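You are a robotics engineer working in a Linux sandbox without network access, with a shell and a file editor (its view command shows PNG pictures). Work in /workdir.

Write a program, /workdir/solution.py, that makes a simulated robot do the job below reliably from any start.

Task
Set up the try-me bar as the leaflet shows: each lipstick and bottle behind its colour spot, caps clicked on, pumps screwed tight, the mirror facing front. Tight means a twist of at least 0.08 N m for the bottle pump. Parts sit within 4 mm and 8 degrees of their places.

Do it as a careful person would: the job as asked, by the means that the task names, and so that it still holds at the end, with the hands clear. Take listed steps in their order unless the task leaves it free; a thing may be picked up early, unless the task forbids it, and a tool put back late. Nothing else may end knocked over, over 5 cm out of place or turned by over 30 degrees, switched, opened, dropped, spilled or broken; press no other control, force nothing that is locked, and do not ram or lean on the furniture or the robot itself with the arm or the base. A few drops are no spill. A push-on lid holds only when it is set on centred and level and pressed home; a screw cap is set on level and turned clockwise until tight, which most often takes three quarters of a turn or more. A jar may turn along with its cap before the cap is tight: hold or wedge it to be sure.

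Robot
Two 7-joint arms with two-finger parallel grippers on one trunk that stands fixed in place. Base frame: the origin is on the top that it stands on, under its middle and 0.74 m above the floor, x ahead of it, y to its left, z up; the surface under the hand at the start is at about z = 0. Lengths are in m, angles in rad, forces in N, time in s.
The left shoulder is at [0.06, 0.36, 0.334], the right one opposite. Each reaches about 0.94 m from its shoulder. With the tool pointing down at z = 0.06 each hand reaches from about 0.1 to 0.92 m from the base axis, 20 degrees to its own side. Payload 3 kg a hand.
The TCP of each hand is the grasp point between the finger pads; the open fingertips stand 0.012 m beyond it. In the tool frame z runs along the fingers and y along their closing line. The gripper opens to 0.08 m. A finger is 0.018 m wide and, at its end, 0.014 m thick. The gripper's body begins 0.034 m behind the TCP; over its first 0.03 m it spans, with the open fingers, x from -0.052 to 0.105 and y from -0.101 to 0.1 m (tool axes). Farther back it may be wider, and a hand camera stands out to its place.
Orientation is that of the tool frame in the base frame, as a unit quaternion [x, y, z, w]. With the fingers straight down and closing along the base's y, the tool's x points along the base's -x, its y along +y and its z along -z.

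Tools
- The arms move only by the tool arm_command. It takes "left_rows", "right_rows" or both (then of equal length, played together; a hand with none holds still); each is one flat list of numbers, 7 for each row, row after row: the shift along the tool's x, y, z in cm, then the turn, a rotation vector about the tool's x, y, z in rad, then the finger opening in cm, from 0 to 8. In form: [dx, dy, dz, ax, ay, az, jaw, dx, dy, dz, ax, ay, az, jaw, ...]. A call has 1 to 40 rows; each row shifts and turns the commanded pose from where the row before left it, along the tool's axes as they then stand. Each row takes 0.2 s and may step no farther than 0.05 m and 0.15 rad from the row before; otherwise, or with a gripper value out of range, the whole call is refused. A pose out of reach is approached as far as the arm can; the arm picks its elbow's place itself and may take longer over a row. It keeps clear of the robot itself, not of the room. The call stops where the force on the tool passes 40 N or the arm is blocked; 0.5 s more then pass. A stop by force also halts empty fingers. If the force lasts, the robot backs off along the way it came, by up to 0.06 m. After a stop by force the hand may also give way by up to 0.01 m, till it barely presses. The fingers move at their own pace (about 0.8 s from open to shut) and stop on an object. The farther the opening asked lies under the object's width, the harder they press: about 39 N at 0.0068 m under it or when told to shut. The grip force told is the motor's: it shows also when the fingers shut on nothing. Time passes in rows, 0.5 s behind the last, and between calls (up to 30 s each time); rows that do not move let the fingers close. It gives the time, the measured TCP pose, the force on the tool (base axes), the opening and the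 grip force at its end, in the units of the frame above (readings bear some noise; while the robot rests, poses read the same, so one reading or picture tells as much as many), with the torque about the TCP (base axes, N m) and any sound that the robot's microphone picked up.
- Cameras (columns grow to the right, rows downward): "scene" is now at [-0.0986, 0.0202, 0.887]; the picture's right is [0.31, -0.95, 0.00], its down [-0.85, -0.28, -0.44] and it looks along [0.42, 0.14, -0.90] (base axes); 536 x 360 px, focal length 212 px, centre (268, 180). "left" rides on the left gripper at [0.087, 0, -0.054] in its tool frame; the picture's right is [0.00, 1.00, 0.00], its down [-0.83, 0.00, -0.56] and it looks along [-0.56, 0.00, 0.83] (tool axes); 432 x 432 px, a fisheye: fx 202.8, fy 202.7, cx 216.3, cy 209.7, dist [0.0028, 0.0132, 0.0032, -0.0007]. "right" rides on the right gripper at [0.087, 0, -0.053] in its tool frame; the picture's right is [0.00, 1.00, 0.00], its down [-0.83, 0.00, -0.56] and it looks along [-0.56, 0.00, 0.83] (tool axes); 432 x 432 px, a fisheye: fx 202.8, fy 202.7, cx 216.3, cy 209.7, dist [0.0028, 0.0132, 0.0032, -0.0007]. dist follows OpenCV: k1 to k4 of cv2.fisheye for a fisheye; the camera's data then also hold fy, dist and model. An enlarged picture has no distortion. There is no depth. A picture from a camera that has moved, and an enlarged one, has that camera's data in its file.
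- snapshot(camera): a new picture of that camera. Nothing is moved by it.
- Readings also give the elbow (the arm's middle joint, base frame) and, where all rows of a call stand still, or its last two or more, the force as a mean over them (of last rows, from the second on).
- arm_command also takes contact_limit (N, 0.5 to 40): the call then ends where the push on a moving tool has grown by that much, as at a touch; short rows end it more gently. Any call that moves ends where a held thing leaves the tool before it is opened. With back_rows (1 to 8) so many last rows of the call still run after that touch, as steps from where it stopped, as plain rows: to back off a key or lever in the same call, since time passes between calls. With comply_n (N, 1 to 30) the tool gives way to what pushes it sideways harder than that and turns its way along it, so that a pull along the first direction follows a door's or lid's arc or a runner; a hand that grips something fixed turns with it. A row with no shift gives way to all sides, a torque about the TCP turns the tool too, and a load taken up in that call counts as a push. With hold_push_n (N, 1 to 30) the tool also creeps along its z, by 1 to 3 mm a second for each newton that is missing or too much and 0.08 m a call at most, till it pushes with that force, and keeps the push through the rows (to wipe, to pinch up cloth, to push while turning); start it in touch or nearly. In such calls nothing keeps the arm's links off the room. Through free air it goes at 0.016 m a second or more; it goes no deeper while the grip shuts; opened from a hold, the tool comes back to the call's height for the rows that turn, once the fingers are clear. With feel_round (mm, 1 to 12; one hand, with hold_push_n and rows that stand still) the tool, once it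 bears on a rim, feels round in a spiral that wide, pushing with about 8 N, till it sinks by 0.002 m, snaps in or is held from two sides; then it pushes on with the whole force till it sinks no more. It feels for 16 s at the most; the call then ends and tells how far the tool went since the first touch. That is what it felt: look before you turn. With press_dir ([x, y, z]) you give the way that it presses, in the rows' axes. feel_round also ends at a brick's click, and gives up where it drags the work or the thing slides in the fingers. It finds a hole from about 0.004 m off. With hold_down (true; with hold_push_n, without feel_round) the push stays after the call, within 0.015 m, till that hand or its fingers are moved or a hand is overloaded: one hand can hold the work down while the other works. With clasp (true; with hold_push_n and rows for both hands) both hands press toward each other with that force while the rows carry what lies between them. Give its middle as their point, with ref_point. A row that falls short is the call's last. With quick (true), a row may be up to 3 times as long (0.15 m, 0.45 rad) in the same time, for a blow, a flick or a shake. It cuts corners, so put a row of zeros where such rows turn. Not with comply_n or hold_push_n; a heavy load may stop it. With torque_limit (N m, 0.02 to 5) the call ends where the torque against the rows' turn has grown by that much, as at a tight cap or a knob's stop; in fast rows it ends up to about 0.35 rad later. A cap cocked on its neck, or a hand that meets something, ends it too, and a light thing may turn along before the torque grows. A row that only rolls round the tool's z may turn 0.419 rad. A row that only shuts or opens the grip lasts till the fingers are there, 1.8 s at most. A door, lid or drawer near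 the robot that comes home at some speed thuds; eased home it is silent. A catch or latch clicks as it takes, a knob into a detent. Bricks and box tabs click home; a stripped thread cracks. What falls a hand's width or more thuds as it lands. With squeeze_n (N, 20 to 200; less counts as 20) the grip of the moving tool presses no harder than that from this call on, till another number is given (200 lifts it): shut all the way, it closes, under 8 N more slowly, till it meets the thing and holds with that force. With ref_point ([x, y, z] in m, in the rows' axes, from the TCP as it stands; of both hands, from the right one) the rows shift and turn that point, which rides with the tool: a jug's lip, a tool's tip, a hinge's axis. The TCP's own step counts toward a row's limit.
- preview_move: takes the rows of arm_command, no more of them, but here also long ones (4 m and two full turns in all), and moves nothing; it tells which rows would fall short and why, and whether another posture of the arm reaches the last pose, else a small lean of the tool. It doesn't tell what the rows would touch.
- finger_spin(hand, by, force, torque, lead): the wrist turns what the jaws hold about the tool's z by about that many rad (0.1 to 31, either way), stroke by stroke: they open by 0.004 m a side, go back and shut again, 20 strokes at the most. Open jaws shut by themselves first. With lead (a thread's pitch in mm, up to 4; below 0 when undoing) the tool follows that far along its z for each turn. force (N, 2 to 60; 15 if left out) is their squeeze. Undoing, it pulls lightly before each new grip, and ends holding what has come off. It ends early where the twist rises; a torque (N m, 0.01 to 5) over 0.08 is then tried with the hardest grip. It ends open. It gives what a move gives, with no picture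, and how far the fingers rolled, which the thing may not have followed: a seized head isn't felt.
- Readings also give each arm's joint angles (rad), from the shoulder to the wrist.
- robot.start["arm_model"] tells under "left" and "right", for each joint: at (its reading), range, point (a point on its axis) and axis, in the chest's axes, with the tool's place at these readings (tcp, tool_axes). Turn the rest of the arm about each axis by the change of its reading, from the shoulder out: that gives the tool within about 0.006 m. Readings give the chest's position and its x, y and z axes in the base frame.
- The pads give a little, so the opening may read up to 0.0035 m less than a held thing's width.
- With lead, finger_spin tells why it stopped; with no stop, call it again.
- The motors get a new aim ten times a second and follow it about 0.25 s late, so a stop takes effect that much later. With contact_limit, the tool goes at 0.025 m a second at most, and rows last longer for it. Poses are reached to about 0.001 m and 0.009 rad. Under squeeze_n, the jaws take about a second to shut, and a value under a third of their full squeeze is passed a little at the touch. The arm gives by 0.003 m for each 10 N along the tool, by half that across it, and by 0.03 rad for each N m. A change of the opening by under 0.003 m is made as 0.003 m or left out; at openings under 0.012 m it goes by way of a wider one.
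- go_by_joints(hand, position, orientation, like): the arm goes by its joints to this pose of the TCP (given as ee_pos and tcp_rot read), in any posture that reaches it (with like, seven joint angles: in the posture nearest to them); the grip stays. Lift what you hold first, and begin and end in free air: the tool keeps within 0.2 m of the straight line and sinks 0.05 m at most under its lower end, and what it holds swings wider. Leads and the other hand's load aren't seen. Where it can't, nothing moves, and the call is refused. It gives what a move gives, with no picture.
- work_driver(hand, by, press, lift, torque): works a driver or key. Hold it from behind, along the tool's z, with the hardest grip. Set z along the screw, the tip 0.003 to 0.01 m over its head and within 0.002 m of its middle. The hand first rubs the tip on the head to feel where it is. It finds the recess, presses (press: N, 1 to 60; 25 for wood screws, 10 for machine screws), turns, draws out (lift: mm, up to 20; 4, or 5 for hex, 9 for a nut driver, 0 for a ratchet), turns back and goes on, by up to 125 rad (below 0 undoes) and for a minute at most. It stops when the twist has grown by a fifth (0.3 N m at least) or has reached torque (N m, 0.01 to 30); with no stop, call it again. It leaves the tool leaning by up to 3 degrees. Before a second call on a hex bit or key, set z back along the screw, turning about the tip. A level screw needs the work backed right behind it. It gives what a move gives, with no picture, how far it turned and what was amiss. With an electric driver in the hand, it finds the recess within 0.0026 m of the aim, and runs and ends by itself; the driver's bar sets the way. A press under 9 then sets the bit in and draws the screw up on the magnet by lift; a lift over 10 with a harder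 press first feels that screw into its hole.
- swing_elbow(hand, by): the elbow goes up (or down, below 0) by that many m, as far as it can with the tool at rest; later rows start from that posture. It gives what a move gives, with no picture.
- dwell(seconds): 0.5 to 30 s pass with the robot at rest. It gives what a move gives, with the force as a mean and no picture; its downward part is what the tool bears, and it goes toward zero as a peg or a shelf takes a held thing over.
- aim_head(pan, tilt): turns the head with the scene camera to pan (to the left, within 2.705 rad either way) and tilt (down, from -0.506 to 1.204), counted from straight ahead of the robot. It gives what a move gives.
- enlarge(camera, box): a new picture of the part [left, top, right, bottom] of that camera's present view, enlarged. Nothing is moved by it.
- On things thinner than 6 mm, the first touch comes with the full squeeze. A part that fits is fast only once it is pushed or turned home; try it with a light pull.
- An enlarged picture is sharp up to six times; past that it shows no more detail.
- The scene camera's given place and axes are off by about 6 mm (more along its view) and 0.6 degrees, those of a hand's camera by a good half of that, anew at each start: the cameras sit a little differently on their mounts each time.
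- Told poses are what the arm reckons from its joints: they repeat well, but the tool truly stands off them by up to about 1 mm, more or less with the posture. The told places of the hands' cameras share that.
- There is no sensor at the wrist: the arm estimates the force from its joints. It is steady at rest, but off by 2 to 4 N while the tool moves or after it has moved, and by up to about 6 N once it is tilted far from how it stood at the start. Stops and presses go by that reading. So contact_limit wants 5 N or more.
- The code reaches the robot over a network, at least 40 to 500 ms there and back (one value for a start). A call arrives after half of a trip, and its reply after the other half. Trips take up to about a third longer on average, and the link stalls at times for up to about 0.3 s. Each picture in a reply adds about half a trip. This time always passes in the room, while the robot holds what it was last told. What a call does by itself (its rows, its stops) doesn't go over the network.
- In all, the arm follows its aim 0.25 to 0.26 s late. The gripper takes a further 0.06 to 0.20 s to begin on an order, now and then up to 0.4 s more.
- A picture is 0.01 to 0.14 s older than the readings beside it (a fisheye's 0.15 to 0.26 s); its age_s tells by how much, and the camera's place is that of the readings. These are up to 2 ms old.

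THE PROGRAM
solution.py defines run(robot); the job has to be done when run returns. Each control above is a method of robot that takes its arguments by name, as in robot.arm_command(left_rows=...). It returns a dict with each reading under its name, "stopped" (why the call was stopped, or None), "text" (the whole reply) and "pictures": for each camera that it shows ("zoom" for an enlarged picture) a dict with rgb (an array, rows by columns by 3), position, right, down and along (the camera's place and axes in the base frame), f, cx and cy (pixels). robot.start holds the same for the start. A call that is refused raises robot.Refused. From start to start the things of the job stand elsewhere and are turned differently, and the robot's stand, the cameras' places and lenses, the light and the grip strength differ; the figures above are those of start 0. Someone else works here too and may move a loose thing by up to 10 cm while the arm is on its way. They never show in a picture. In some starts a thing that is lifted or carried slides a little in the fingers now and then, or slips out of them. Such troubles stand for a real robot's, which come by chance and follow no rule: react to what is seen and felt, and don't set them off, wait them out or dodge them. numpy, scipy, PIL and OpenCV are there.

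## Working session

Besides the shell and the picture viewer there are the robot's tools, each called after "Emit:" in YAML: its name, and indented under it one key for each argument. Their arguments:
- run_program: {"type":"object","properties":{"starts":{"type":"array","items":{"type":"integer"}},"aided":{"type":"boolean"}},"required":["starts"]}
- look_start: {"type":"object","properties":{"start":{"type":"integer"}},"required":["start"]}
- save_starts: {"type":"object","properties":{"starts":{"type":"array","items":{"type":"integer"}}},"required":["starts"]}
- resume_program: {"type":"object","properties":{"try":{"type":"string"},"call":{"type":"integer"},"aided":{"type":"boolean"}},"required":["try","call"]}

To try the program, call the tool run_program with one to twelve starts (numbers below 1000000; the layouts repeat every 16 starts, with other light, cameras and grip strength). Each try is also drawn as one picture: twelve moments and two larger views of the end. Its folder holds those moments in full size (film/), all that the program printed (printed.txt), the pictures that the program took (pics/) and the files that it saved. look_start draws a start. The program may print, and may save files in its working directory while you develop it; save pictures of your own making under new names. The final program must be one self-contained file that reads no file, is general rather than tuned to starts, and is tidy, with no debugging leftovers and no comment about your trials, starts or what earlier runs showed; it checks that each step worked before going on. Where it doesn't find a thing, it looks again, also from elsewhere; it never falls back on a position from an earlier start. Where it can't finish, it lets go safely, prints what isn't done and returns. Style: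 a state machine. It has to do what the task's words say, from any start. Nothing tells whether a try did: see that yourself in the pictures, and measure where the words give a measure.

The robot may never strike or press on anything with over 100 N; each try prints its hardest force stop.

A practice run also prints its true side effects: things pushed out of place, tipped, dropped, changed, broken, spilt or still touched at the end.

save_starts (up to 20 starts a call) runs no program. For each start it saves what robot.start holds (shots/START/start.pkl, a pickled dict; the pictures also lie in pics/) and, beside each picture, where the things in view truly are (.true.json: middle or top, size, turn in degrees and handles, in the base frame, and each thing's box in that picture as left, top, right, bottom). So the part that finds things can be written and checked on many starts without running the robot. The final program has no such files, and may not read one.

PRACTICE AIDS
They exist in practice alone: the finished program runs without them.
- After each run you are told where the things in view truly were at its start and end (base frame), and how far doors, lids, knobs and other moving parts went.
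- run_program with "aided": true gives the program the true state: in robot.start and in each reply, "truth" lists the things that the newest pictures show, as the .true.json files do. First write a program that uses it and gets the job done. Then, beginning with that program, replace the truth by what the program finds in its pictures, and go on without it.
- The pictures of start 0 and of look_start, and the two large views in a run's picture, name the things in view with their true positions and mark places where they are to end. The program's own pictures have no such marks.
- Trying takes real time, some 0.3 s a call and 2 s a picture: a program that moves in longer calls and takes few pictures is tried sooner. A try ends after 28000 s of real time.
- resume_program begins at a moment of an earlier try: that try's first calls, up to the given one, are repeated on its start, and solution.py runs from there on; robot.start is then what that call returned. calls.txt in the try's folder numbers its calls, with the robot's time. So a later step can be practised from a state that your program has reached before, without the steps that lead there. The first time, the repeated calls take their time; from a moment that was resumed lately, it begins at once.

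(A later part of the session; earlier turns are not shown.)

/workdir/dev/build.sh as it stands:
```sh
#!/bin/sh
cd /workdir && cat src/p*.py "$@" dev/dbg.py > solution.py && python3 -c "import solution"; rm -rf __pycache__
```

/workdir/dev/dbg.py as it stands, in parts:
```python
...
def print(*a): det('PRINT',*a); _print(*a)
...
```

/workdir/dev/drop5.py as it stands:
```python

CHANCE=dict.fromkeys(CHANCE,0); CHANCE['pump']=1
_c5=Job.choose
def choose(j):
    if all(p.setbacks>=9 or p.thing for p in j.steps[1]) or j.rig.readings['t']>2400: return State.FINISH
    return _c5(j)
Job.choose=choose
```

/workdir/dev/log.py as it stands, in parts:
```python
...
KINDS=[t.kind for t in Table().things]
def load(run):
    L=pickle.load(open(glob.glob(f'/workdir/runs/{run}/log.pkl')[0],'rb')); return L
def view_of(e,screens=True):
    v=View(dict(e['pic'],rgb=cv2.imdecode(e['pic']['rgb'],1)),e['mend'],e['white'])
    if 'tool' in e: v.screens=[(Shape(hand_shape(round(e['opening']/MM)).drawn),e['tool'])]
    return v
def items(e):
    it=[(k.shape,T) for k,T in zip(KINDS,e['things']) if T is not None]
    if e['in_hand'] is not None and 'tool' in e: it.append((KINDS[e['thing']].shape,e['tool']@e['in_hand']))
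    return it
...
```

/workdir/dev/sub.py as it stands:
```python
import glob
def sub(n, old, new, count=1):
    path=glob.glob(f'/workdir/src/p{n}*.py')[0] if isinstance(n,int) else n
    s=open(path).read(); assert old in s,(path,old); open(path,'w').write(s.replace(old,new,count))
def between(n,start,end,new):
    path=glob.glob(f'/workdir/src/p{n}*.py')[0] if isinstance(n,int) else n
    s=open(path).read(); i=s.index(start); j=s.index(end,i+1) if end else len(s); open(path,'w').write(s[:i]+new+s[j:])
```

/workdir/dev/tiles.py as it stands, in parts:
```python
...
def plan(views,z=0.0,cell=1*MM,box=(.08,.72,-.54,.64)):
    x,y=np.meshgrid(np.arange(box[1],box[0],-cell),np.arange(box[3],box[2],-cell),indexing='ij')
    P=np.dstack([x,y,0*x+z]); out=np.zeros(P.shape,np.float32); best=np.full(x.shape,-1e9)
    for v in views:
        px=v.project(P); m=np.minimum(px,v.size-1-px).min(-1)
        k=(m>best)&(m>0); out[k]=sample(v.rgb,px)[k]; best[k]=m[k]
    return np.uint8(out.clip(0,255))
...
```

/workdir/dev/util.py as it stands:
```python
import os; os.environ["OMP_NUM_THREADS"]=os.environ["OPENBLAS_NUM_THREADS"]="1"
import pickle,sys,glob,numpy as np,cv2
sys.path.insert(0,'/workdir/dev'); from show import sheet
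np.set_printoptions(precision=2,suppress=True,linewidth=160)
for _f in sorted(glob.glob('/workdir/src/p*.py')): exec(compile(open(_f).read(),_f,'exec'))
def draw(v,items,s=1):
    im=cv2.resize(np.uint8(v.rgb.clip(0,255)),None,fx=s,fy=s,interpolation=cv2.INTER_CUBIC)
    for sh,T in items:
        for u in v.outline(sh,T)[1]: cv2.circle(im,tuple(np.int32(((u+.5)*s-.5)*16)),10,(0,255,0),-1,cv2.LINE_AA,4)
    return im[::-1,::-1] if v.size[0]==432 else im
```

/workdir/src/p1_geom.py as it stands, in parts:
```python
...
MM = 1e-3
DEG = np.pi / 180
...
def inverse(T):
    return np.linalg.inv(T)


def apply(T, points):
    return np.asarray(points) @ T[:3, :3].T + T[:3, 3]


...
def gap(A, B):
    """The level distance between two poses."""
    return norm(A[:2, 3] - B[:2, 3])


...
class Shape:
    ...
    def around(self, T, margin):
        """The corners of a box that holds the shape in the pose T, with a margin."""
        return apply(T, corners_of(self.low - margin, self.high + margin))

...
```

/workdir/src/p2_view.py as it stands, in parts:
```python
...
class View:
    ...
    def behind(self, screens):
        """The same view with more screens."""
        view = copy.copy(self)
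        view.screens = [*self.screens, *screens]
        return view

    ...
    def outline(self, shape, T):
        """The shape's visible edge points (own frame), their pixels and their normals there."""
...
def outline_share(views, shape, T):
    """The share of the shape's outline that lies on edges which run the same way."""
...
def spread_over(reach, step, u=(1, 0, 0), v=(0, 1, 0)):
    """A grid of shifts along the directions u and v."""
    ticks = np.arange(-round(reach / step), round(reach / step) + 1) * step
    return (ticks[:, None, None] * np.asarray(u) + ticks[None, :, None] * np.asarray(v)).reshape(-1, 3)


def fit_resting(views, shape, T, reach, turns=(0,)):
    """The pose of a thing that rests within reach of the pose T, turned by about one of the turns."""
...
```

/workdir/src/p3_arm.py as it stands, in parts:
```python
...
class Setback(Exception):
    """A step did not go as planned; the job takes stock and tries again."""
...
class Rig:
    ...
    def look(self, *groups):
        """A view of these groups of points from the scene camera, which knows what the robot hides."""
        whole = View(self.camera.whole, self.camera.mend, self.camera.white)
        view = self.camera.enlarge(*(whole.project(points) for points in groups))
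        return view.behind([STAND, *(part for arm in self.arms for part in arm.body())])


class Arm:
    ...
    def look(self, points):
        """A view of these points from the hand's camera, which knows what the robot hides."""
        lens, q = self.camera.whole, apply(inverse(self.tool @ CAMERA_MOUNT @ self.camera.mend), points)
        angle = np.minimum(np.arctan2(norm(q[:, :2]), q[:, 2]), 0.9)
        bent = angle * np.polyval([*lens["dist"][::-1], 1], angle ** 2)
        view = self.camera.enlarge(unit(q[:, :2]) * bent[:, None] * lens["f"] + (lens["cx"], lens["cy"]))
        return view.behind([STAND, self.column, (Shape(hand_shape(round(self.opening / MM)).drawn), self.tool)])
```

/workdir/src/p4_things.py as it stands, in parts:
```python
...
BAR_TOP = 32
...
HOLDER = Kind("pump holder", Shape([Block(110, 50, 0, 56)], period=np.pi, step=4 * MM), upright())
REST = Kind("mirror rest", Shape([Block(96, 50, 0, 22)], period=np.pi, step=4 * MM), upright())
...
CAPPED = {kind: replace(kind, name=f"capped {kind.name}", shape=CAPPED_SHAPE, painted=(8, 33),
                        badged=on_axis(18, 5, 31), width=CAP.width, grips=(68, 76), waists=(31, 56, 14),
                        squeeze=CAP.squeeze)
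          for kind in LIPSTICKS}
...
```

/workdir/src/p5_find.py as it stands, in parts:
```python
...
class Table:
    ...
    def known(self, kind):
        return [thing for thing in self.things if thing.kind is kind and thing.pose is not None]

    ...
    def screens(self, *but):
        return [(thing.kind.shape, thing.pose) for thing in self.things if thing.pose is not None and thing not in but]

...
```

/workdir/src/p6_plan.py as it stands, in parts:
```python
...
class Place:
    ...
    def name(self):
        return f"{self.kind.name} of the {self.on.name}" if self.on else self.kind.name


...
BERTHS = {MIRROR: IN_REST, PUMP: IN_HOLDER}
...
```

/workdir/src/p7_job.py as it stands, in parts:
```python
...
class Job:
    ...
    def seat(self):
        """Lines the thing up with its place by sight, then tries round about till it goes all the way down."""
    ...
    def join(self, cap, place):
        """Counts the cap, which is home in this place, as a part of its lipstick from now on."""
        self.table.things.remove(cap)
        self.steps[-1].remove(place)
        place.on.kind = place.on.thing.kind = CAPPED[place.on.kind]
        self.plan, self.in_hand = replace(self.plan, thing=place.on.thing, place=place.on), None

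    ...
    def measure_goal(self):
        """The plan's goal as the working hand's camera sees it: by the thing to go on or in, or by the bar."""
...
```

Emit:
run_program:
  starts: [81,83,84,88,90,95]
  aided: true

```text
start 81: the program ran to its end; ended at 1604 s after 787 calls; force stops 0; side effects: tb pump1 on the floor; picture: runs/043_start81/film.png
truly, at the start (base frame, m): try-me bar middle [0.366, 0.098, 0.016], turned -84.0 degrees; ruby tester lipstick middle [0.382, 0.364, 0.035], turned -84.0 degrees; coral tester lipstick middle [0.287, 0.307, 0.035], turned -119.0 degrees; petal tester lipstick middle [0.391, 0.298, 0.035], turned -73.0 degrees; plum tester lipstick middle [0.259, 0.361, 0.035], turned -73.0 degrees; buff tester bottle middle [0.354, -0.248, 0.037], turned -114.0 degrees; pecan tester bottle middle [0.389, -0.18, 0.037], turned -83.0 degrees; tester mirror middle [0.315, 0.497, 0.067], turned -121.0 degrees; swab pot middle [0.514, -0.15, 0.039], turned 26.0 degrees; lipstick cap middle [0.182, 0.128, 0.021], turned 80.0 degrees; lipstick cap middle [0.204, 0.047, 0.021], turned 81.0 degrees; lipstick cap middle [0.245, 0.03, 0.021], turned 93.0 degrees; lipstick cap middle [0.185, -0.014, 0.021], turned 86.0 degrees; bottle pump middle [0.203, -0.122, 0.052], turned -71.0 degrees; bottle pump middle [0.224, -0.182, 0.052], turned -71.0 degrees; mirror rest middle [0.312, 0.498, 0.011], turned -121.0 degrees
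truly, at the end (base frame, m): try-me bar middle [0.366, 0.098, 0.016], turned -84.0 degrees; ruby tester lipstick middle [0.382, 0.364, 0.035], turned -84.0 degrees; coral tester lipstick middle [0.287, 0.307, 0.035], turned -119.0 degrees; petal tester lipstick middle [0.391, 0.298, 0.035], turned -73.0 degrees; plum tester lipstick middle [0.259, 0.361, 0.035], turned -73.0 degrees; buff tester bottle middle [0.395, 0.214, 0.047], turned 6.0 degrees; pecan tester bottle middle [0.401, 0.148, 0.047], turned -84.0 degrees; tester mirror middle [0.315, 0.497, 0.067], turned -121.0 degrees; swab pot middle [0.514, -0.15, 0.039], turned 26.0 degrees; lipstick cap middle [0.182, 0.128, 0.021], turned 80.0 degrees; lipstick cap middle [0.204, 0.047, 0.021], turned 81.0 degrees; lipstick cap middle [0.245, 0.03, 0.021], turned 93.0 degrees; lipstick cap middle [0.185, -0.014, 0.021], turned 86.0 degrees; bottle pump middle [0.395, 0.214, 0.074], turned 16.0 degrees; bottle pump middle [-0.418, -0.045, -0.726], turned 134.0 degrees
DROP pump row end bot.pum[ 493. -128.   14.]/93
carry: lost
seat: the pump does not go down into its place
DROP pump row base bot.pum[-418.  -45. -726.]/93
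carry: lost
examine: the pump is not in sight
examine: the pump is not in sight
choose: the pump is not in sight, or not in reach
choose: the pump is not in sight, or not in reach
choose: the pump is not in sight, or not in reach
Not done: pump of the buff bottle, pump of the pecan bottle, swab pot, mirror, ruby lipstick, coral lipstick, petal lipstick, plum lipstick, cap of the ruby lipstick, cap of the coral lipstick, cap of the petal lipstick, cap of the plum lipstick

start 83: the program ran to its end; ended at 1647 s after 815 calls; force stops 0; side effects: none; picture: runs/043_start83/film.png
truly, at the start (base frame, m): try-me bar middle [0.35, 0.051, 0.016], turned -87.0 degrees; ruby tester lipstick middle [0.242, 0.251, 0.035], turned -95.0 degrees; coral tester lipstick middle [0.2, 0.199, 0.035], turned -167.0 degrees; petal tester lipstick middle [0.291, 0.259, 0.035], turned 40.0 degrees; plum tester lipstick middle [0.274, 0.346, 0.035], turned -51.0 degrees; buff tester bottle middle [0.35, -0.312, 0.037], turned -110.0 degrees; pecan tester bottle middle [0.359, -0.146, 0.037], turned -80.0 degrees; tester mirror middle [0.392, 0.463, 0.067], turned -94.0 degrees; swab pot middle [0.544, -0.166, 0.039], turned 125.0 degrees; lipstick cap middle [0.143, 0.128, 0.021], turned 42.0 degrees; lipstick cap middle [0.216, 0.109, 0.021], turned 92.0 degrees; lipstick cap middle [0.183, 0.039, 0.021], turned 67.0 degrees; lipstick cap middle [0.203, -0.005, 0.021], turned 87.0 degrees; bottle pump middle [0.274, -0.15, 0.052], turned -87.0 degrees; bottle pump middle [0.278, -0.214, 0.052], turned -87.0 degrees; try-me bar leaflet middle [0.566, 0.129, 0.133], turned -88.0 degrees
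truly, at the end (base frame, m): try-me bar middle [0.35, 0.051, 0.016], turned -87.0 degrees; ruby tester lipstick middle [0.242, 0.251, 0.035], turned -95.0 degrees; coral tester lipstick middle [0.2, 0.199, 0.035], turned -167.0 degrees; petal tester lipstick middle [0.291, 0.259, 0.035], turned 40.0 degrees; plum tester lipstick middle [0.274, 0.346, 0.035], turned -51.0 degrees; buff tester bottle middle [0.385, 0.164, 0.047], turned -87.0 degrees; pecan tester bottle middle [0.387, 0.099, 0.047], turned 93.0 degrees; tester mirror middle [0.392, 0.463, 0.067], turned -94.0 degrees; swab pot middle [0.544, -0.166, 0.039], turned 125.0 degrees; lipstick cap middle [0.143, 0.128, 0.021], turned 42.0 degrees; lipstick cap middle [0.215, 0.109, 0.021], turned 92.0 degrees; lipstick cap middle [0.179, 0.038, 0.021], turned 67.0 degrees; lipstick cap middle [0.203, -0.005, 0.021], turned 87.0 degrees; bottle pump middle [0.385, 0.164, 0.074], turned 157.0 degrees; bottle pump middle [0.387, 0.099, 0.074], turned 176.0 degrees
carry: the right hand has lost what it held
DROP pump row end bot.pum[433. 359.  14.]/94
carry: lost
DROP pump row bar bot.pum[317.  95.  43.]/95
carry: lost
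inspect: the pump is not where it was put
seat: the pecan bottle is not where it was
seat: the pecan bottle is not where it was
Not done: pump of the buff bottle, pump of the pecan bottle, swab pot, mirror, ruby lipstick, coral lipstick, petal lipstick, plum lipstick, cap of the ruby lipstick, cap of the coral lipstick, cap of the petal lipstick, cap of the plum lipstick

start 84: the program ran to its end; ended at 1256 s after 587 calls; force stops 0; side effects: none; picture: runs/043_start84/film.png
truly, at the start (base frame, m): try-me bar middle [0.35, -0.011, 0.016], turned -111.0 degrees; ruby tester lipstick middle [0.332, 0.274, 0.035], turned 94.0 degrees; coral tester lipstick middle [0.148, 0.077, 0.035], turned -130.0 degrees; petal tester lipstick middle [0.268, 0.183, 0.035], turned -60.0 degrees; plum tester lipstick middle [0.155, 0.145, 0.035], turned -63.0 degrees; buff tester bottle middle [0.321, -0.367, 0.037], turned -93.0 degrees; pecan tester bottle middle [0.439, -0.21, 0.037], turned -72.0 degrees; tester mirror middle [0.43, 0.274, 0.067], turned -81.0 degrees; swab pot middle [0.455, -0.301, 0.039], turned 84.0 degrees; bottle pump middle [0.285, -0.214, 0.052], turned -98.0 degrees; bottle pump middle [0.276, -0.278, 0.052], turned -98.0 degrees; try-me bar leaflet middle [0.593, 0.025, 0.133], turned -91.0 degrees; broad security case middle [0.395, -0.44, 0.038], turned -86.0 degrees; pump holder middle [0.28, -0.246, 0.028], turned -98.0 degrees; mirror rest middle [0.427, 0.273, 0.011], turned -81.0 degrees; tall security case middle [0.285, -0.46, 0.054], turned -84.0 degrees
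truly, at the end (base frame, m): try-me bar middle [0.35, -0.01, 0.016], turned -111.0 degrees; ruby tester lipstick middle [0.332, 0.274, 0.035], turned 94.0 degrees; coral tester lipstick middle [0.148, 0.077, 0.035], turned -130.0 degrees; petal tester lipstick middle [0.268, 0.183, 0.035], turned -60.0 degrees; plum tester lipstick middle [0.155, 0.145, 0.035], turned -63.0 degrees; buff tester bottle middle [0.428, 0.08, 0.047], turned -111.0 degrees; pecan tester bottle middle [0.405, 0.018, 0.047], turned -111.0 degrees; tester mirror middle [0.43, 0.274, 0.067], turned -81.0 degrees; swab pot middle [0.455, -0.301, 0.039], turned 84.0 degrees; lipstick cap middle [0.201, 0.14, 0.021], turned 97.0 degrees; lipstick cap middle [0.187, 0.02, 0.021], turned -135.0 degrees; lipstick cap middle [0.145, -0.046, 0.021], turned 97.0 degrees; lipstick cap middle [0.171, -0.098, 0.021], turned 178.0 degrees; bottle pump middle [0.405, 0.018, 0.074], turned -2.0 degrees; bottle pump middle [0.428, 0.08, 0.074], turned 19.0 degrees
DROP pump row base bot.pum[ 198. -190.   14.]/93
carry: lost
DROP pump row bar bot.pum[187. -16.  14.]/93
carry: lost
Not done: pump of the buff bottle, pump of the pecan bottle, swab pot, mirror, ruby lipstick, coral lipstick, petal lipstick, plum lipstick, cap of the ruby lipstick, cap of the coral lipstick, cap of the petal lipstick, cap of the plum lipstick

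start 88: the program ran to its end; ended at 998 s after 493 calls; force stops 0; side effects: none; picture: runs/043_start88/film.png
truly, at the start (base frame, m): try-me bar middle [0.391, 0.019, 0.016], turned -87.0 degrees; ruby tester lipstick middle [0.435, 0.333, 0.035], turned -43.0 degrees; coral tester lipstick middle [0.339, 0.219, 0.035], turned -108.0 degrees; petal tester lipstick middle [0.446, 0.216, 0.035], turned -60.0 degrees; plum tester lipstick middle [0.247, 0.215, 0.035], turned -66.0 degrees; buff tester bottle middle [0.407, -0.254, 0.037], turned -88.0 degrees; pecan tester bottle middle [0.41, -0.195, 0.037], turned -61.0 degrees; tester mirror middle [0.307, 0.444, 0.067], turned -68.0 degrees; swab pot middle [0.506, -0.217, 0.039], turned 93.0 degrees; lipstick cap middle [0.198, 0.107, 0.021], turned 113.0 degrees; lipstick cap middle [0.2, -0.005, 0.021], turned 118.0 degrees; lipstick cap middle [0.246, 0.064, 0.021], turned -1.0 degrees; lipstick cap middle [0.243, -0.132, 0.021], turned 121.0 degrees; bottle pump middle [0.283, -0.199, 0.052], turned -64.0 degrees; bottle pump middle [0.311, -0.257, 0.052], turned -64.0 degrees; try-me bar leaflet middle [0.606, 0.051, 0.133], turned -87.0 degrees
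truly, at the end (base frame, m): try-me bar middle [0.391, 0.019, 0.016], turned -87.0 degrees; ruby tester lipstick middle [0.435, 0.333, 0.035], turned -43.0 degrees; coral tester lipstick middle [0.339, 0.219, 0.035], turned -108.0 degrees; petal tester lipstick middle [0.446, 0.216, 0.035], turned -60.0 degrees; plum tester lipstick middle [0.247, 0.215, 0.035], turned -66.0 degrees; buff tester bottle middle [0.424, 0.134, 0.047], turned -87.0 degrees; pecan tester bottle middle [0.429, 0.067, 0.047], turned -177.0 degrees; tester mirror middle [0.307, 0.444, 0.067], turned -68.0 degrees; swab pot middle [0.55, -0.329, 0.039], turned -113.0 degrees; lipstick cap middle [0.198, 0.107, 0.021], turned 113.0 degrees; lipstick cap middle [0.2, -0.005, 0.021], turned 118.0 degrees; lipstick cap middle [0.246, 0.064, 0.021], turned -1.0 degrees; lipstick cap middle [0.243, -0.132, 0.021], turned 121.0 degrees; bottle pump middle [0.429, 0.067, 0.074], turned -125.0 degrees; bottle pump middle [0.424, 0.134, 0.074], turned 13.0 degrees
DROP pump row bar bot.pum[223.   8.  14.]/93
carry: lost
DROP pump row base bot.pum[143. -35.  14.]/93
carry: lost
Not done: pump of the buff bottle, pump of the pecan bottle, swab pot, mirror, ruby lipstick, coral lipstick, petal lipstick, plum lipstick, cap of the ruby lipstick, cap of the coral lipstick, cap of the petal lipstick, cap of the plum lipstick

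start 90: the program ran to its end; ended at 1247 s after 622 calls; force stops 0; side effects: none; picture: runs/043_start90/film.png
truly, at the start (base frame, m): try-me bar middle [0.357, 0.045, 0.016], turned -85.0 degrees; ruby tester lipstick middle [0.385, 0.309, 0.035], turned -37.0 degrees; coral tester lipstick middle [0.426, 0.302, 0.035], turned -175.0 degrees; petal tester lipstick middle [0.31, 0.247, 0.035], turned -80.0 degrees; plum tester lipstick middle [0.224, 0.338, 0.035], turned -109.0 degrees; buff tester bottle middle [0.437, -0.307, 0.037], turned -79.0 degrees; pecan tester bottle middle [0.431, -0.215, 0.037], turned -91.0 degrees; tester mirror middle [0.348, 0.471, 0.067], turned -74.0 degrees; swab pot middle [0.522, -0.199, 0.039], turned 108.0 degrees; lipstick cap middle [0.181, 0.102, 0.021], turned 80.0 degrees; lipstick cap middle [0.197, -0.036, 0.021], turned -32.0 degrees; lipstick cap middle [0.2, 0.038, 0.021], turned 70.0 degrees; lipstick cap middle [0.255, -0.146, 0.021], turned 86.0 degrees; bottle pump middle [0.342, -0.188, 0.052], turned -112.0 degrees; bottle pump middle [0.318, -0.247, 0.052], turned -112.0 degrees; try-me bar leaflet middle [0.57, 0.078, 0.133], turned -86.0 degrees
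truly, at the end (base frame, m): try-me bar middle [0.357, 0.045, 0.016], turned -85.0 degrees; ruby tester lipstick middle [0.385, 0.309, 0.035], turned -37.0 degrees; coral tester lipstick middle [0.426, 0.302, 0.035], turned -175.0 degrees; petal tester lipstick middle [0.31, 0.247, 0.035], turned -80.0 degrees; plum tester lipstick middle [0.224, 0.338, 0.035], turned -109.0 degrees; buff tester bottle middle [0.387, 0.161, 0.047], turned -85.0 degrees; pecan tester bottle middle [0.393, 0.095, 0.047], turned 95.0 degrees; tester mirror middle [0.348, 0.471, 0.067], turned -74.0 degrees; swab pot middle [0.522, -0.199, 0.039], turned 108.0 degrees; lipstick cap middle [0.181, 0.102, 0.021], turned 80.0 degrees; lipstick cap middle [0.197, -0.036, 0.021], turned -32.0 degrees; lipstick cap middle [0.52, 0.436, 0.021], turned -149.0 degrees; lipstick cap middle [0.255, -0.146, 0.021], turned 86.0 degrees; bottle pump middle [0.393, 0.095, 0.074], turned 125.0 degrees; bottle pump middle [0.387, 0.161, 0.074], turned 30.0 degrees
DROP pump row front bot.pum[261.   3.  23.]/60
carry: lost
DROP pump row base bot.pum[157.  77.  14.]/93
carry: lost
seat: the buff bottle is not where it was
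seat: the buff bottle is not where it was
Not done: pump of the buff bottle, pump of the pecan bottle, swab pot, mirror, ruby lipstick, coral lipstick, petal lipstick, plum lipstick, cap of the ruby lipstick, cap of the coral lipstick, cap of the petal lipstick, cap of the plum lipstick

start 95: the program ran to its end; ended at 1958 s after 935 calls; force stops 0; side effects: none; picture: runs/043_start95/film.png
truly, at the start (base frame, m): try-me bar middle [0.327, 0.017, 0.016], turned -92.0 degrees; ruby tester lipstick middle [0.358, 0.317, 0.035], turned -74.0 degrees; coral tester lipstick middle [0.201, 0.173, 0.035], turned -133.0 degrees; petal tester lipstick middle [0.325, 0.191, 0.035], turned -91.0 degrees; plum tester lipstick middle [0.223, 0.234, 0.035], turned -78.0 degrees; buff tester bottle middle [0.512, -0.255, 0.037], turned 33.0 degrees; pecan tester bottle middle [0.37, -0.201, 0.037], turned -50.0 degrees; tester mirror middle [0.281, 0.355, 0.067], turned -97.0 degrees; swab pot middle [0.41, -0.27, 0.039], turned 108.0 degrees; lipstick cap middle [0.11, -0.034, 0.021], turned -122.0 degrees; bottle pump middle [0.294, -0.194, 0.052], turned -95.0 degrees; bottle pump middle [0.289, -0.258, 0.052], turned -95.0 degrees; try-me bar leaflet middle [0.526, 0.07, 0.133], turned -87.0 degrees; mirror rest middle [0.278, 0.355, 0.011], turned -97.0 degrees; broad security case middle [0.395, -0.44, 0.038], turned -86.0 degrees; pump holder middle [0.291, -0.226, 0.028], turned -95.0 degrees
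truly, at the end (base frame, m): try-me bar middle [0.327, 0.017, 0.016], turned -92.0 degrees; ruby tester lipstick middle [0.358, 0.317, 0.035], turned -74.0 degrees; coral tester lipstick middle [0.201, 0.173, 0.035], turned -133.0 degrees; petal tester lipstick middle [0.359, 0.191, 0.01], turned -91.0 degrees; plum tester lipstick middle [0.223, 0.234, 0.035], turned -78.0 degrees; buff tester bottle middle [0.37, 0.128, 0.047], turned 88.0 degrees; pecan tester bottle middle [0.369, 0.063, 0.047], turned -2.0 degrees; tester mirror middle [0.281, 0.355, 0.067], turned -97.0 degrees; swab pot middle [0.41, -0.27, 0.039], turned 108.0 degrees; bottle pump middle [0.37, 0.128, 0.074], turned 19.0 degrees; bottle pump middle [0.369, 0.063, 0.074], turned 50.0 degrees
DROP pump row front bot.pum[226. -90.  23.]/60
carry: lost
DROP pump row end pet.lip[359. 191.  10.]/90 bot.pum[299. 204.  44.]/180
carry: lost
inspect: the pump is off its place
seat: the pecan bottle is not where it was
seat: the pecan bottle is not where it was
seat: the pecan bottle is not where it was
seat: the pecan bottle is not where it was
seat: the pecan bottle is not where it was
seat: the pecan bottle is not where it was
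seat: the pecan bottle is not where it was
seat: the pecan bottle is not where it was
seat: the pecan bottle is not where it was
seat: the pecan bottle is not where it was
Not done: pump of the buff bottle, pump of the pecan bottle, swab pot, mirror, ruby lipstick, coral lipstick, petal lipstick, plum lipstick, cap of the ruby lipstick, cap of the coral lipstick, cap of the petal lipstick, cap of the plum lipstick
```

```bash
cd /workdir; cat src/p*.py > solution.py; for s in 83 90 95; do echo "# $s"; grep -n "^==\|bar#\|PRINT\|load#\|short" runs/043_start$s/detail.txt | grep -A40 -m1 "DROP" | cut -c1-170 | head -60; done; cat dev/log.py
```

```text
# 83
47:PRINT DROP pump row end bot.pum[433. 359.  14.]/94
48:PRINT carry: lost
62:== t=563.2 pump->drag left cost 36.2 h4 tilt-58 w25 at [436. 356.] cpu 4.0 FALLEN 93 lean 0/0 to [415. 345.  13.]
65:  short 0.7
69:== t=626.3 pump->bed left cost 105.8 h-32 tilt-90 w4 at [415. 344.] cpu 18.5 FALLEN 93 lean 3/3 to [544. 456.  14.]
75:  short -1.1
79:== t=709.0 pump->bed left cost 60.1 h12 tilt-90 w25 at [543. 457.] cpu 16.9 FALLEN 93 lean 3/3 to [ 441. -242.   14.]
85:  short -1.3
89:== t=813.1 pump->pump of the buff bottle left cost 31.1 h12 tilt-58 w25 at [ 442. -241.] cpu 2.0 FALLEN 93 lean 35/58 to [385. 164.  72.]
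95:  load#96 [ 0.   0.5 -0.1][0. 0. 0.]
96:  bar#97 share 0.86 [-0.5 -0.2  0.9][-0.1 -0.  -0. ]
99:  short 0.8
103:== t=890.9 pump->pump of the buff bottle left cost 6.1 h14 tilt-0 w25 at [385. 164.] cpu 0.1
107:== t=918.6 pump->pump of the pecan bottle left cost 8.8 h14 tilt-0 w25 at [ 279. -213.] cpu 2.7
114:PRINT DROP pump row bar bot.pum[317.  95.  43.]/95
115:PRINT carry: lost
129:== t=1059.1 pump->drag left cost 33.0 h8 tilt-70 w25 at [320.  91.] cpu 3.7 FALLEN 95 lean 0/0 to [298.  84.  43.]
132:  short 0.6
136:== t=1117.1 pump->drag left cost 24.4 h8 tilt-54 w25 at [306.  87.] cpu 4.1 FALLEN 93 lean 0/0 to [283.  78.  45.]
139:  short 0.3
142:PRINT inspect: the pump is not where it was put
154:== t=1290.2 pump->bed right cost 101.0 h3 tilt90 w25 at [211.  55.] cpu 15.1 FALLEN 93 lean 3/3 to [ 441. -242.   14.]
160:  short -1.5
164:== t=1377.5 pump->pump of the pecan bottle left cost 53.5 h12 tilt58 w25 at [ 447. -232.] cpu 1.1 FALLEN 93 lean 35/58 to [388.  98.  72.]
171:  load#159 [0.1 0.3 0.1][-0.  0.  0.]
172:  bar#160 share 0.10 
173:PRINT seat: the pecan bottle is not where it was
176:  load#161 [0.2 0.4 0.3][-0.  0. -0.]
177:  bar#162 share 0.19 
178:PRINT seat: the pecan bottle is not where it was
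181:  short -0.1
191:== t=1575.9 pump->pump of the pecan bottle left cost 58.5 h12 tilt-58 w25 at [ 448. -231.] cpu 1.1 FALLEN 93 lean 35/58 to [388.  98.  72.]
197:  load#183 [-0.1 -0.1  0.1][0. 0. 0.]
198:  bar#184 share 0.84 [-1.2  0.7  1.8][0.1 0.  0.1]
201:  short 1.1
205:== t=1632.7 pump->pump of the pecan bottle left cost 58.5 h12 tilt-58 w25 at [388.  98.] cpu 0.0 FALLEN 0 lean 58/58 to [388.  98.  72.]
206:PRINT Not done: pump of the buff bottle, pump of the pecan bottle, swab pot, mirror, ruby lipstick, coral lipstick, petal lipstick, plum lipstick, cap of the ruby lip
# 90
34:PRINT DROP pump row front bot.pum[261.   3.  23.]/60
35:PRINT carry: lost
49:== t=424.2 pump->pump of the pecan bottle right cost 40.4 h12 tilt-42 w25 at [264.   3.] cpu 2.6 FALLEN 61 lean 22/42 to [392.  95.  72.]
55:  load#60 [ 0.2 -0.3 -0.2][0. 0. 0.]
56:  bar#61 share 0.88 [ 0.3  0.4 -0.3][-0. -0. -0.]
59:  short 0.4
63:== t=497.6 pump->pump of the pecan bottle left cost 6.1 h14 tilt-0 w25 at [392.  95.] cpu 0.2
66:== t=534.3 pump->pump of the buff bottle left cost 8.8 h14 tilt-0 w25 at [ 318. -247.] cpu 1.9
73:PRINT DROP pump row base bot.pum[157.  77.  14.]/93
74:PRINT carry: lost
88:== t=671.0 cap->aside left cost 61.8 h32 tilt-0 w20 at [200.  39.] cpu 33.1
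94:  short -0.1
98:== t=770.0 pump->bed left cost 98.4 h-32 tilt-74 w4 at [154.  81.] cpu 23.8 FALLEN 93 lean 13/20 to [447. 394.  14.]
104:  short -2.1
108:== t=862.7 pump->drag left cost 21.7 h8 tilt47 w25 at [452. 397.] cpu 7.2 FALLEN 93 lean 0/0 to [472. 386.  13.]
112:  short -0.0
116:== t=926.7 pump->bed left cost 61.6 h12 tilt90 w25 at [467. 390.] cpu 24.0 FALLEN 93 lean 3/3 to [449. 392.  14.]
122:  short -1.3
126:== t=1012.8 pump->pump of the buff bottle left cost 41.6 h12 tilt58 w25 at [451. 393.] cpu 1.1 FALLEN 93 lean 35/58 to [386. 161.  72.]
133:  load#112 [-0.3  0.4 -0.5][ 0. -0. -0.]
134:  bar#113 share 0.41 
135:PRINT seat: the buff bottle is not where it was
138:  load#114 [-0.3  0.4 -0.5][-0.  0.  0.]
139:  bar#115 share 0.40 
140:PRINT seat: the buff bottle is not where it was
143:  short -0.0
153:== t=1175.5 pump->pump of the buff bottle left cost 56.7 h12 tilt58 w25 at [451. 393.] cpu 1.1 FALLEN 93 lean 35/58 to [386. 161.  72.]
159:  load#135 [-0.1  1.1 -0.2][ 0.  0. -0.]
160:  bar#136 share 0.48 [-0.2 -0.5 -0.3][ 0.2 -0.  -0.1]
163:  short 0.8
167:== t=1236.2 pump->pump of the buff bottle left cost 56.7 h12 tilt58 w25 at [386. 161.] cpu 0.0 FALLEN 0 lean 58/58 to [386. 161.  72.]
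168:PRINT Not done: pump of the buff bottle, pump of the pecan bottle, swab pot, mirror, ruby lipstick, coral lipstick, petal lipstick, plum lipstick, cap of the ruby lip
# 95
34:PRINT DROP pump row front bot.pum[226. -90.  23.]/60
35:PRINT carry: lost
49:== t=473.5 pump->pump of the buff bottle left cost 39.6 h12 tilt-34 w25 at [228. -89.] cpu 2.9 FALLEN 61 lean 29/34 to [370. 129.  72.]
55:  load#60 [ 0.9 -0.3 -0.6][-0.  0. -0.]
56:  bar#61 share 0.84 [ 0.2 -0.3 -0.1][0. 0. 0.]
61:  short 4.2
64:  short -0.4
68:== t=559.3 pump->pump of the buff bottle left cost 6.1 h14 tilt-0 w25 at [370. 129.] cpu 0.2
71:== t=590.4 pump->pump of the pecan bottle left cost 9.1 h14 tilt-0 w25 at [ 288. -258.] cpu 2.9
78:PRINT DROP pump row end pet.lip[359. 191.  10.]/90 bot.pum[299. 204.  44.]/180
79:PRINT carry: lost
83:  load#68 [-0.1  0.4 12.5][ 0. -0. -0.]
84:  bar#69 share 0.51 [ 0.3 -0.1  0. ][ 0.  -0.   0.1]
88:  short 6.9
91:  short 4.2
94:  short 0.1
98:PRINT inspect: the pump is off its place
112:== t=829.5 pump->bed left cost 73.6 h12 tilt74 w25 at [335.  63.] cpu 19.3 FALLEN 132 lean 26/13 to [462. 404.  14.]
118:  short 0.4
122:== t=926.7 pump->pump of the pecan bottle left cost 55.2 h12 tilt58 w25 at [482. 393.] cpu 1.4 FALLEN 93 lean 35/58 to [368.  63.  72.]
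128:  load#102 [ 0.1 -0.3  0.1][-0.  0.  0.]
129:  bar#103 share 0.12 
130:PRINT seat: the pecan bottle is not where it was
133:  load#104 [ 0.1 -0.4  0.1][-0.  0.  0.]
134:  bar#105 share 0.13 
135:PRINT seat: the pecan bottle is not where it was
138:  short -0.4
148:== t=1103.6 pump->pump of the pecan bottle left cost 59.9 h12 tilt58 w25 at [481. 393.] cpu 1.3 FALLEN 93 lean 35/58 to [368.  63.  72.]
154:  load#125 [-0.2  0.4 -0.3][ 0. -0. -0.]
155:  bar#126 share 0.12 
156:PRINT seat: the pecan bottle is not where it was
159:  load#127 [-0.1  0.4 -0.2][ 0. -0. -0.]
160:  bar#128 share 0.12 
161:PRINT seat: the pecan bottle is not where it was
164:  short -0.4
175:== t=1275.6 pump->pump of the pecan bottle left cost 70.4 h12 tilt58 w25 at [480. 394.] cpu 1.3 FALLEN 93 lean 35/58 to [368.  63.  72.]
181:  load#149 [-0.2  0.6 -0.4][ 0. -0.  0.]
182:  bar#150 share 0.31 
183:PRINT seat: the pecan bottle is not where it was
186:  load#151 [-0.2  0.1 -0.3][-0.  0.  0.]
187:  bar#152 share 0.31 
from util import *
KINDS=[t.kind for t in Table().things]
def load(run):
    L=pickle.load(open(glob.glob(f'/workdir/runs/{run}/log.pkl')[0],'rb')); return L
def view_of(e,screens=True):
    v=View(dict(e['pic'],rgb=cv2.imdecode(e['pic']['rgb'],1)),e['mend'],e['white'])
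    if 'tool' in e: v.screens=[(Shape(hand_shape(round(e['opening']/MM)).drawn),e['tool'])]
    return v
def items(e):
    it=[(k.shape,T) for k,T in zip(KINDS,e['things']) if T is not None]
    if e['in_hand'] is not None and 'tool' in e: it.append((KINDS[e['thing']].shape,e['tool']@e['in_hand']))
    return it
if __name__=='__main__':
    ims=[];lab=[]
    for spec in sys.argv[1].split(';'):
        run,ix=spec.split(':',1); L=load(run)
        for i in eval(ix,{'L':L,'tag':lambda t:[i for i,e in enumerate(L) if t in e['tag']]}):
            ims.append(draw(view_of(L[i]),items(L[i]) if len(sys.argv)<5 else [],float(sys.argv[3]))); lab.append(f"{i} {L[i]['tag']}")
    sheet(ims,'/workdir/v/a.png',int(sys.argv[2]),1,lab)
```

```bash
cd /workdir/dev; python3 log.py "043_start83:[160,184];043_start90:[113,136];043_start95:[103,150]" 3 0.6
```

```text
(no output)
```

View /workdir/v/a.png

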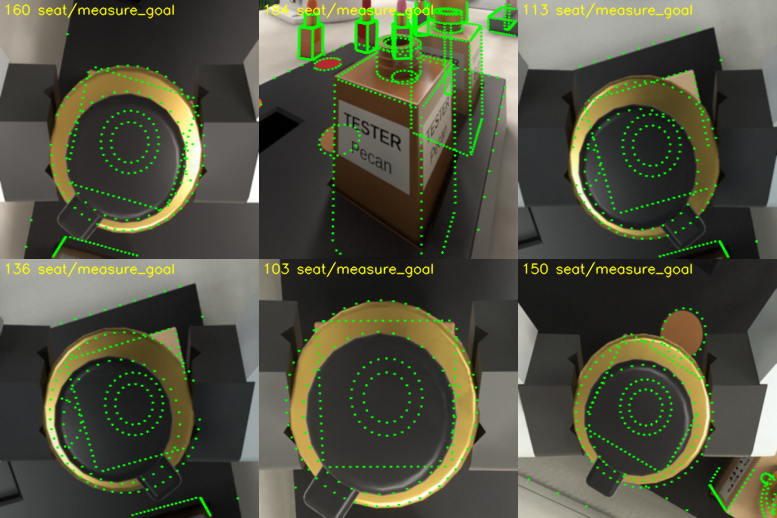

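```bash
cd /workdir/dev; cat > mg.py <<'E'
from log import *
import collections
kinds={k.name:k for k in [*KINDS,*CAPPED.values()]}
out=collections.defaultdict(list)
for run in sorted(glob.glob('/workdir/runs/043*'))+sorted(glob.glob('/workdir/runs/034*'))+sorted(glob.glob('/workdir/runs/03[678]*')):
    run=run.split('/')[-1]
    try: L=load(run)
    except Exception: continue
    for i,e in enumerate(L):
        if 'measure_goal' not in e['tag']: continue
        th=[(kinds[k],T) for k,T in zip(e['kinds'],e['things']) if T is not None]
        kind=kinds[e['kind']]; g=e['goal']
        c=[(k,T) for k,T in th if gap(T,g)<(.04 if k in(HOLDER,REST) else .005)]
        mk,MT=c[0] if c else th[0]
        v=view_of(e).behind([*((k.shape,T) for k,T in th if T is not MT),(kind.shape,e['tool']@e['in_hand'])])
        n=len(v.outline(mk.shape,MT)[0]); T=fit_resting([v],mk.shape,MT,5*MM); s=outline_share([v],mk.shape,T)
        out[mk.name.split()[-1]].append((n,round(s,2),round(gap(T,MT)/MM,1),round(np.arcsin(e['hold'][2,0])/DEG),run[:3]+run[9:],i))
for k,v in out.items():
    v.sort(); print(k,len(v),'median',v[len(v)//2][:3]); print('  fewest',*[' '.join(map(str,x))+';' for x in v[:24]]); print('  lowest',*[' '.join(map(str,x))+';' for x in sorted(v,key=lambda x:x[1])[:8]])
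E
python3 mg.py
```

```text
bar 234 median (109, np.float64(0.73), np.float64(0.5))
  fewest 46 0.69 0.4 24 034213 85; 49 0.81 0.9 36 03881 248; 69 0.76 1.7 12 03691 340; 73 0.88 0.4 0 034215 71; 73 0.88 0.9 0 03887 114; 74 0.72 1.3 0 034217 82; 74 0.8 0.7 0 03689 108; 74 0.81 0.8 0 03684 118; 74 0.82 0.7 0 034219 78; 74 0.88 0.5 0 034212 85; 74 0.88 0.6 0 03691 328; 75 0.67 1.0 0 034211 106; 75 0.78 1.9 12 034217 94; 75 0.82 0.7 0 03680 284; 76 0.83 0.3 0 03893 229; 76 0.85 0.8 0 03780 94; 76 0.87 0.4 0 03883 373; 77 0.76 0.4 -12 034215 59; 77 0.83 0.2 0 03794 161; 77 0.87 0.8 0 034216 77; 78 0.31 8.6 0 03789 319; 78 0.34 7.0 0 03789 311; 78 0.84 0.7 -12 03887 102; 79 0.88 0.2 0 03682 146;
  lowest 110 0.1 7.1 12 03789 341; 110 0.11 5.9 12 03789 396; 110 0.11 7.8 12 03789 343; 149 0.11 7.5 -12 03789 325; 109 0.12 6.8 12 03789 394; 149 0.12 7.4 -12 03789 327; 146 0.14 5.6 -12 03789 388; 149 0.14 6.2 -12 03789 364;
bottle 79 median (174, np.float64(0.89), np.float64(0.7))
  fewest 2 0.12 6.2 58 04395 128; 2 0.12 6.6 58 04395 126; 5 0.31 6.3 58 04395 152; 6 0.0 6.5 58 04395 174; 6 0.12 6.3 58 04395 103; 6 0.13 5.8 58 04395 105; 6 0.18 6.6 58 04395 198; 6 0.2 6.4 58 04395 200; 6 0.31 6.9 58 04395 150; 7 0.19 5.6 58 04383 162; 7 0.2 6.6 58 04395 176; 8 0.1 6.5 58 04383 160; 10 0.48 0.6 58 04390 136; 17 0.4 0.5 58 04390 115; 17 0.41 0.5 58 04390 113; 41 0.63 2.2 48 03680 67; 57 0.71 2.0 48 034219 50; 64 0.66 0.5 48 03691 226; 163 0.88 0.6 -42 04390 61; 163 0.88 0.8 -50 04384 121; 164 0.87 0.3 -42 04395 229; 168 0.93 0.9 24 03887 94; 173 0.88 0.4 0 034213 49; 174 0.32 4.8 0 03680 131;
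  lowest 6 0.0 6.5 58 04395 174; 8 0.1 6.5 58 04383 160; 2 0.12 6.2 58 04395 128; 2 0.12 6.6 58 04395 126; 6 0.12 6.3 58 04395 103; 6 0.13 5.8 58 04395 105; 6 0.18 6.6 58 04395 198; 7 0.19 5.6 58 04383 162;
lipstick 92 median (117, np.float64(0.73), np.float64(0.3))
  fewest 0 0.0 6.8 58 03785 268; 0 0.0 6.8 58 03785 270; 112 0.57 0.8 36 034217 160; 114 0.64 2.3 -58 03689 324; 114 0.68 1.1 -58 034217 148; 116 0.6 2.2 0 034213 129; 116 0.66 0.1 0 03780 146; 117 0.6 0.6 0 034213 123; 117 0.63 0.0 0 034212 144; 117 0.64 0.4 0 034212 138; 117 0.64 0.4 0 03684 190; 117 0.64 0.6 0 03691 346; 117 0.64 0.7 0 03684 202; 117 0.64 2.1 0 034210 122; 117 0.65 0.7 0 03780 140; 117 0.66 0.8 0 034217 154; 117 0.67 0.3 0 034210 110; 117 0.67 0.7 0 034215 103; 117 0.67 1.2 0 03785 287; 117 0.67 1.4 0 034216 113; 117 0.67 1.7 0 03780 113; 117 0.68 0.5 0 034211 130; 117 0.68 0.6 0 03883 397; 117 0.68 0.7 0 034215 109;
  lowest 0 0.0 6.8 58 03785 268; 0 0.0 6.8 58 03785 270; 112 0.57 0.8 36 034217 160; 116 0.6 2.2 0 034213 129; 117 0.6 0.6 0 034213 123; 117 0.63 0.0 0 034212 144; 114 0.64 2.3 -58 03689 324; 117 0.64 0.4 0 034212 138;
rest 4 median (91, np.float64(0.62), np.float64(0.9))
  fewest 31 0.62 2.8 48 03794 140; 35 0.76 2.2 50 03789 181; 91 0.62 0.9 -42 03881 184; 106 0.72 1.3 -58 03893 132;
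  lowest 31 0.62 2.8 48 03794 140; 91 0.62 0.9 -42 03881 184; 106 0.72 1.3 -58 03893 132; 35 0.76 2.2 50 03789 181;
```

```bash
cd /workdir/dev; cat > ed35.py <<'E'
from sub import *
between(7,'    def measure_goal(self):','def run(robot):','''    def measure_goal(self):
        """The plan's goal as the working hand's camera sees it past the load: by the thing to go on or in,
        else by the bar."""
        arm, place, goal, bar = self.plan.arm, self.plan.place, self.plan.goal, self.table.bar
        load = self.plan.thing.kind.shape, arm.tool @ self.in_hand
        if place in BERTHS.values():
            marks = [berth for berth in self.table.known(place.kind) if gap(berth.pose, goal) < 40 * MM]
        else:
            marks = [place.on.thing, bar] if place.on else [bar]
        for mark in marks:
            shape = mark.kind.shape
            if mark is bar:
                points = apply(bar.pose, (place.seat[0, 3], -20 * MM, BAR_TOP * MM)) + spread_over(0.08, 0.08)
            else:
                points = shape.around(mark.pose, 10 * MM)
            view = arm.look(points).behind([*self.table.screens(mark), load])
            if len(view.outline(shape, mark.pose)[0]) >= 40:
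                T = fit_resting([view], shape, mark.pose, 5 * MM)
                if outline_share([view], shape, T) < 0.45:
                    raise Setback(f"the {mark.kind.name} is not where it was")
                return T @ inverse(mark.pose) @ goal
        return goal


''')
E
python3 ed35.py; tail -32 ../src/p7_job.py | tail -8; echo "CHANCE['pump']=0" > nodrop.py; ./build.sh dev/drop4.py dev/drop5.py dev/nodrop.py; awk '$2>895 && $2<935' ../runs/043_start95/calls.txt
```

```text
                if outline_share([view], shape, T) < 0.45:
                    raise Setback(f"the {mark.kind.name} is not where it was")
                return T @ inverse(mark.pose) @ goal
        return goal


def run(robot):
    Job(robot).run()
424 901.5 s arm_command
425 905.9 s arm_command
426 907.3 s arm_command
427 908.9 s arm_command
428 909.2 s preview_move
429 912.5 s arm_command
430 912.8 s enlarge
431 913.2 s preview_move
432 917.0 s arm_command
433 917.3 s enlarge
434 917.8 s preview_move
435 921.6 s arm_command
436 921.9 s enlarge
437 922.3 s preview_move
438 926.7 s arm_command
439 927.0 s enlarge
```

Emit:
resume_program:
  try: "043_start95"
  call: 438
  aided: true

```text
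start 95: the program ran to its end; ended at 1620 s after 325 calls; force stops 0; side effects: none; picture: runs/044_start95/film.png
truly, at the start (base frame, m): try-me bar middle [0.327, 0.017, 0.016], turned -92.0 degrees; ruby tester lipstick middle [0.358, 0.317, 0.035], turned -74.0 degrees; coral tester lipstick middle [0.201, 0.173, 0.035], turned -133.0 degrees; petal tester lipstick middle [0.325, 0.191, 0.035], turned -91.0 degrees; plum tester lipstick middle [0.223, 0.234, 0.035], turned -78.0 degrees; buff tester bottle middle [0.512, -0.255, 0.037], turned 33.0 degrees; pecan tester bottle middle [0.37, -0.201, 0.037], turned -50.0 degrees; tester mirror middle [0.281, 0.355, 0.067], turned -97.0 degrees; swab pot middle [0.41, -0.27, 0.039], turned 108.0 degrees; lipstick cap middle [0.11, -0.034, 0.021], turned -122.0 degrees; bottle pump middle [0.294, -0.194, 0.052], turned -95.0 degrees; bottle pump middle [0.289, -0.258, 0.052], turned -95.0 degrees; try-me bar leaflet middle [0.526, 0.07, 0.133], turned -87.0 degrees; mirror rest middle [0.278, 0.355, 0.011], turned -97.0 degrees; broad security case middle [0.395, -0.44, 0.038], turned -86.0 degrees; pump holder middle [0.291, -0.226, 0.028], turned -95.0 degrees
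truly, at the end (base frame, m): try-me bar middle [0.327, 0.017, 0.016], turned -92.0 degrees; ruby tester lipstick middle [0.358, 0.317, 0.035], turned -74.0 degrees; coral tester lipstick middle [0.201, 0.173, 0.035], turned -133.0 degrees; petal tester lipstick middle [0.359, 0.191, 0.01], turned -91.0 degrees; plum tester lipstick middle [0.223, 0.234, 0.035], turned -78.0 degrees; buff tester bottle middle [0.371, 0.128, 0.047], turned 88.0 degrees; pecan tester bottle middle [0.369, 0.062, 0.047], turned -2.0 degrees; tester mirror middle [0.281, 0.355, 0.067], turned -97.0 degrees; swab pot middle [0.41, -0.27, 0.039], turned 108.0 degrees; lipstick cap middle [0.116, 0.03, 0.021], turned 82.0 degrees; lipstick cap middle [0.173, 0.064, 0.021], turned 69.0 degrees; lipstick cap middle [0.176, 0.021, 0.021], turned -35.0 degrees; lipstick cap middle [0.11, -0.034, 0.021], turned -122.0 degrees; bottle pump middle [0.371, 0.128, 0.074], turned 19.0 degrees; bottle pump middle [0.369, 0.062, 0.074], turned 144.0 degrees
examine: the buff bottle is not in sight
seat: the buff bottle is not where it was
seat: the buff bottle is not where it was
inspect: the pump is not where it was put
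Not done: pump of the buff bottle, pump of the pecan bottle, swab pot, mirror, ruby lipstick, coral lipstick, petal lipstick, plum lipstick, cap of the ruby lipstick, cap of the coral lipstick, cap of the petal lipstick, cap of the plum lipstick
```

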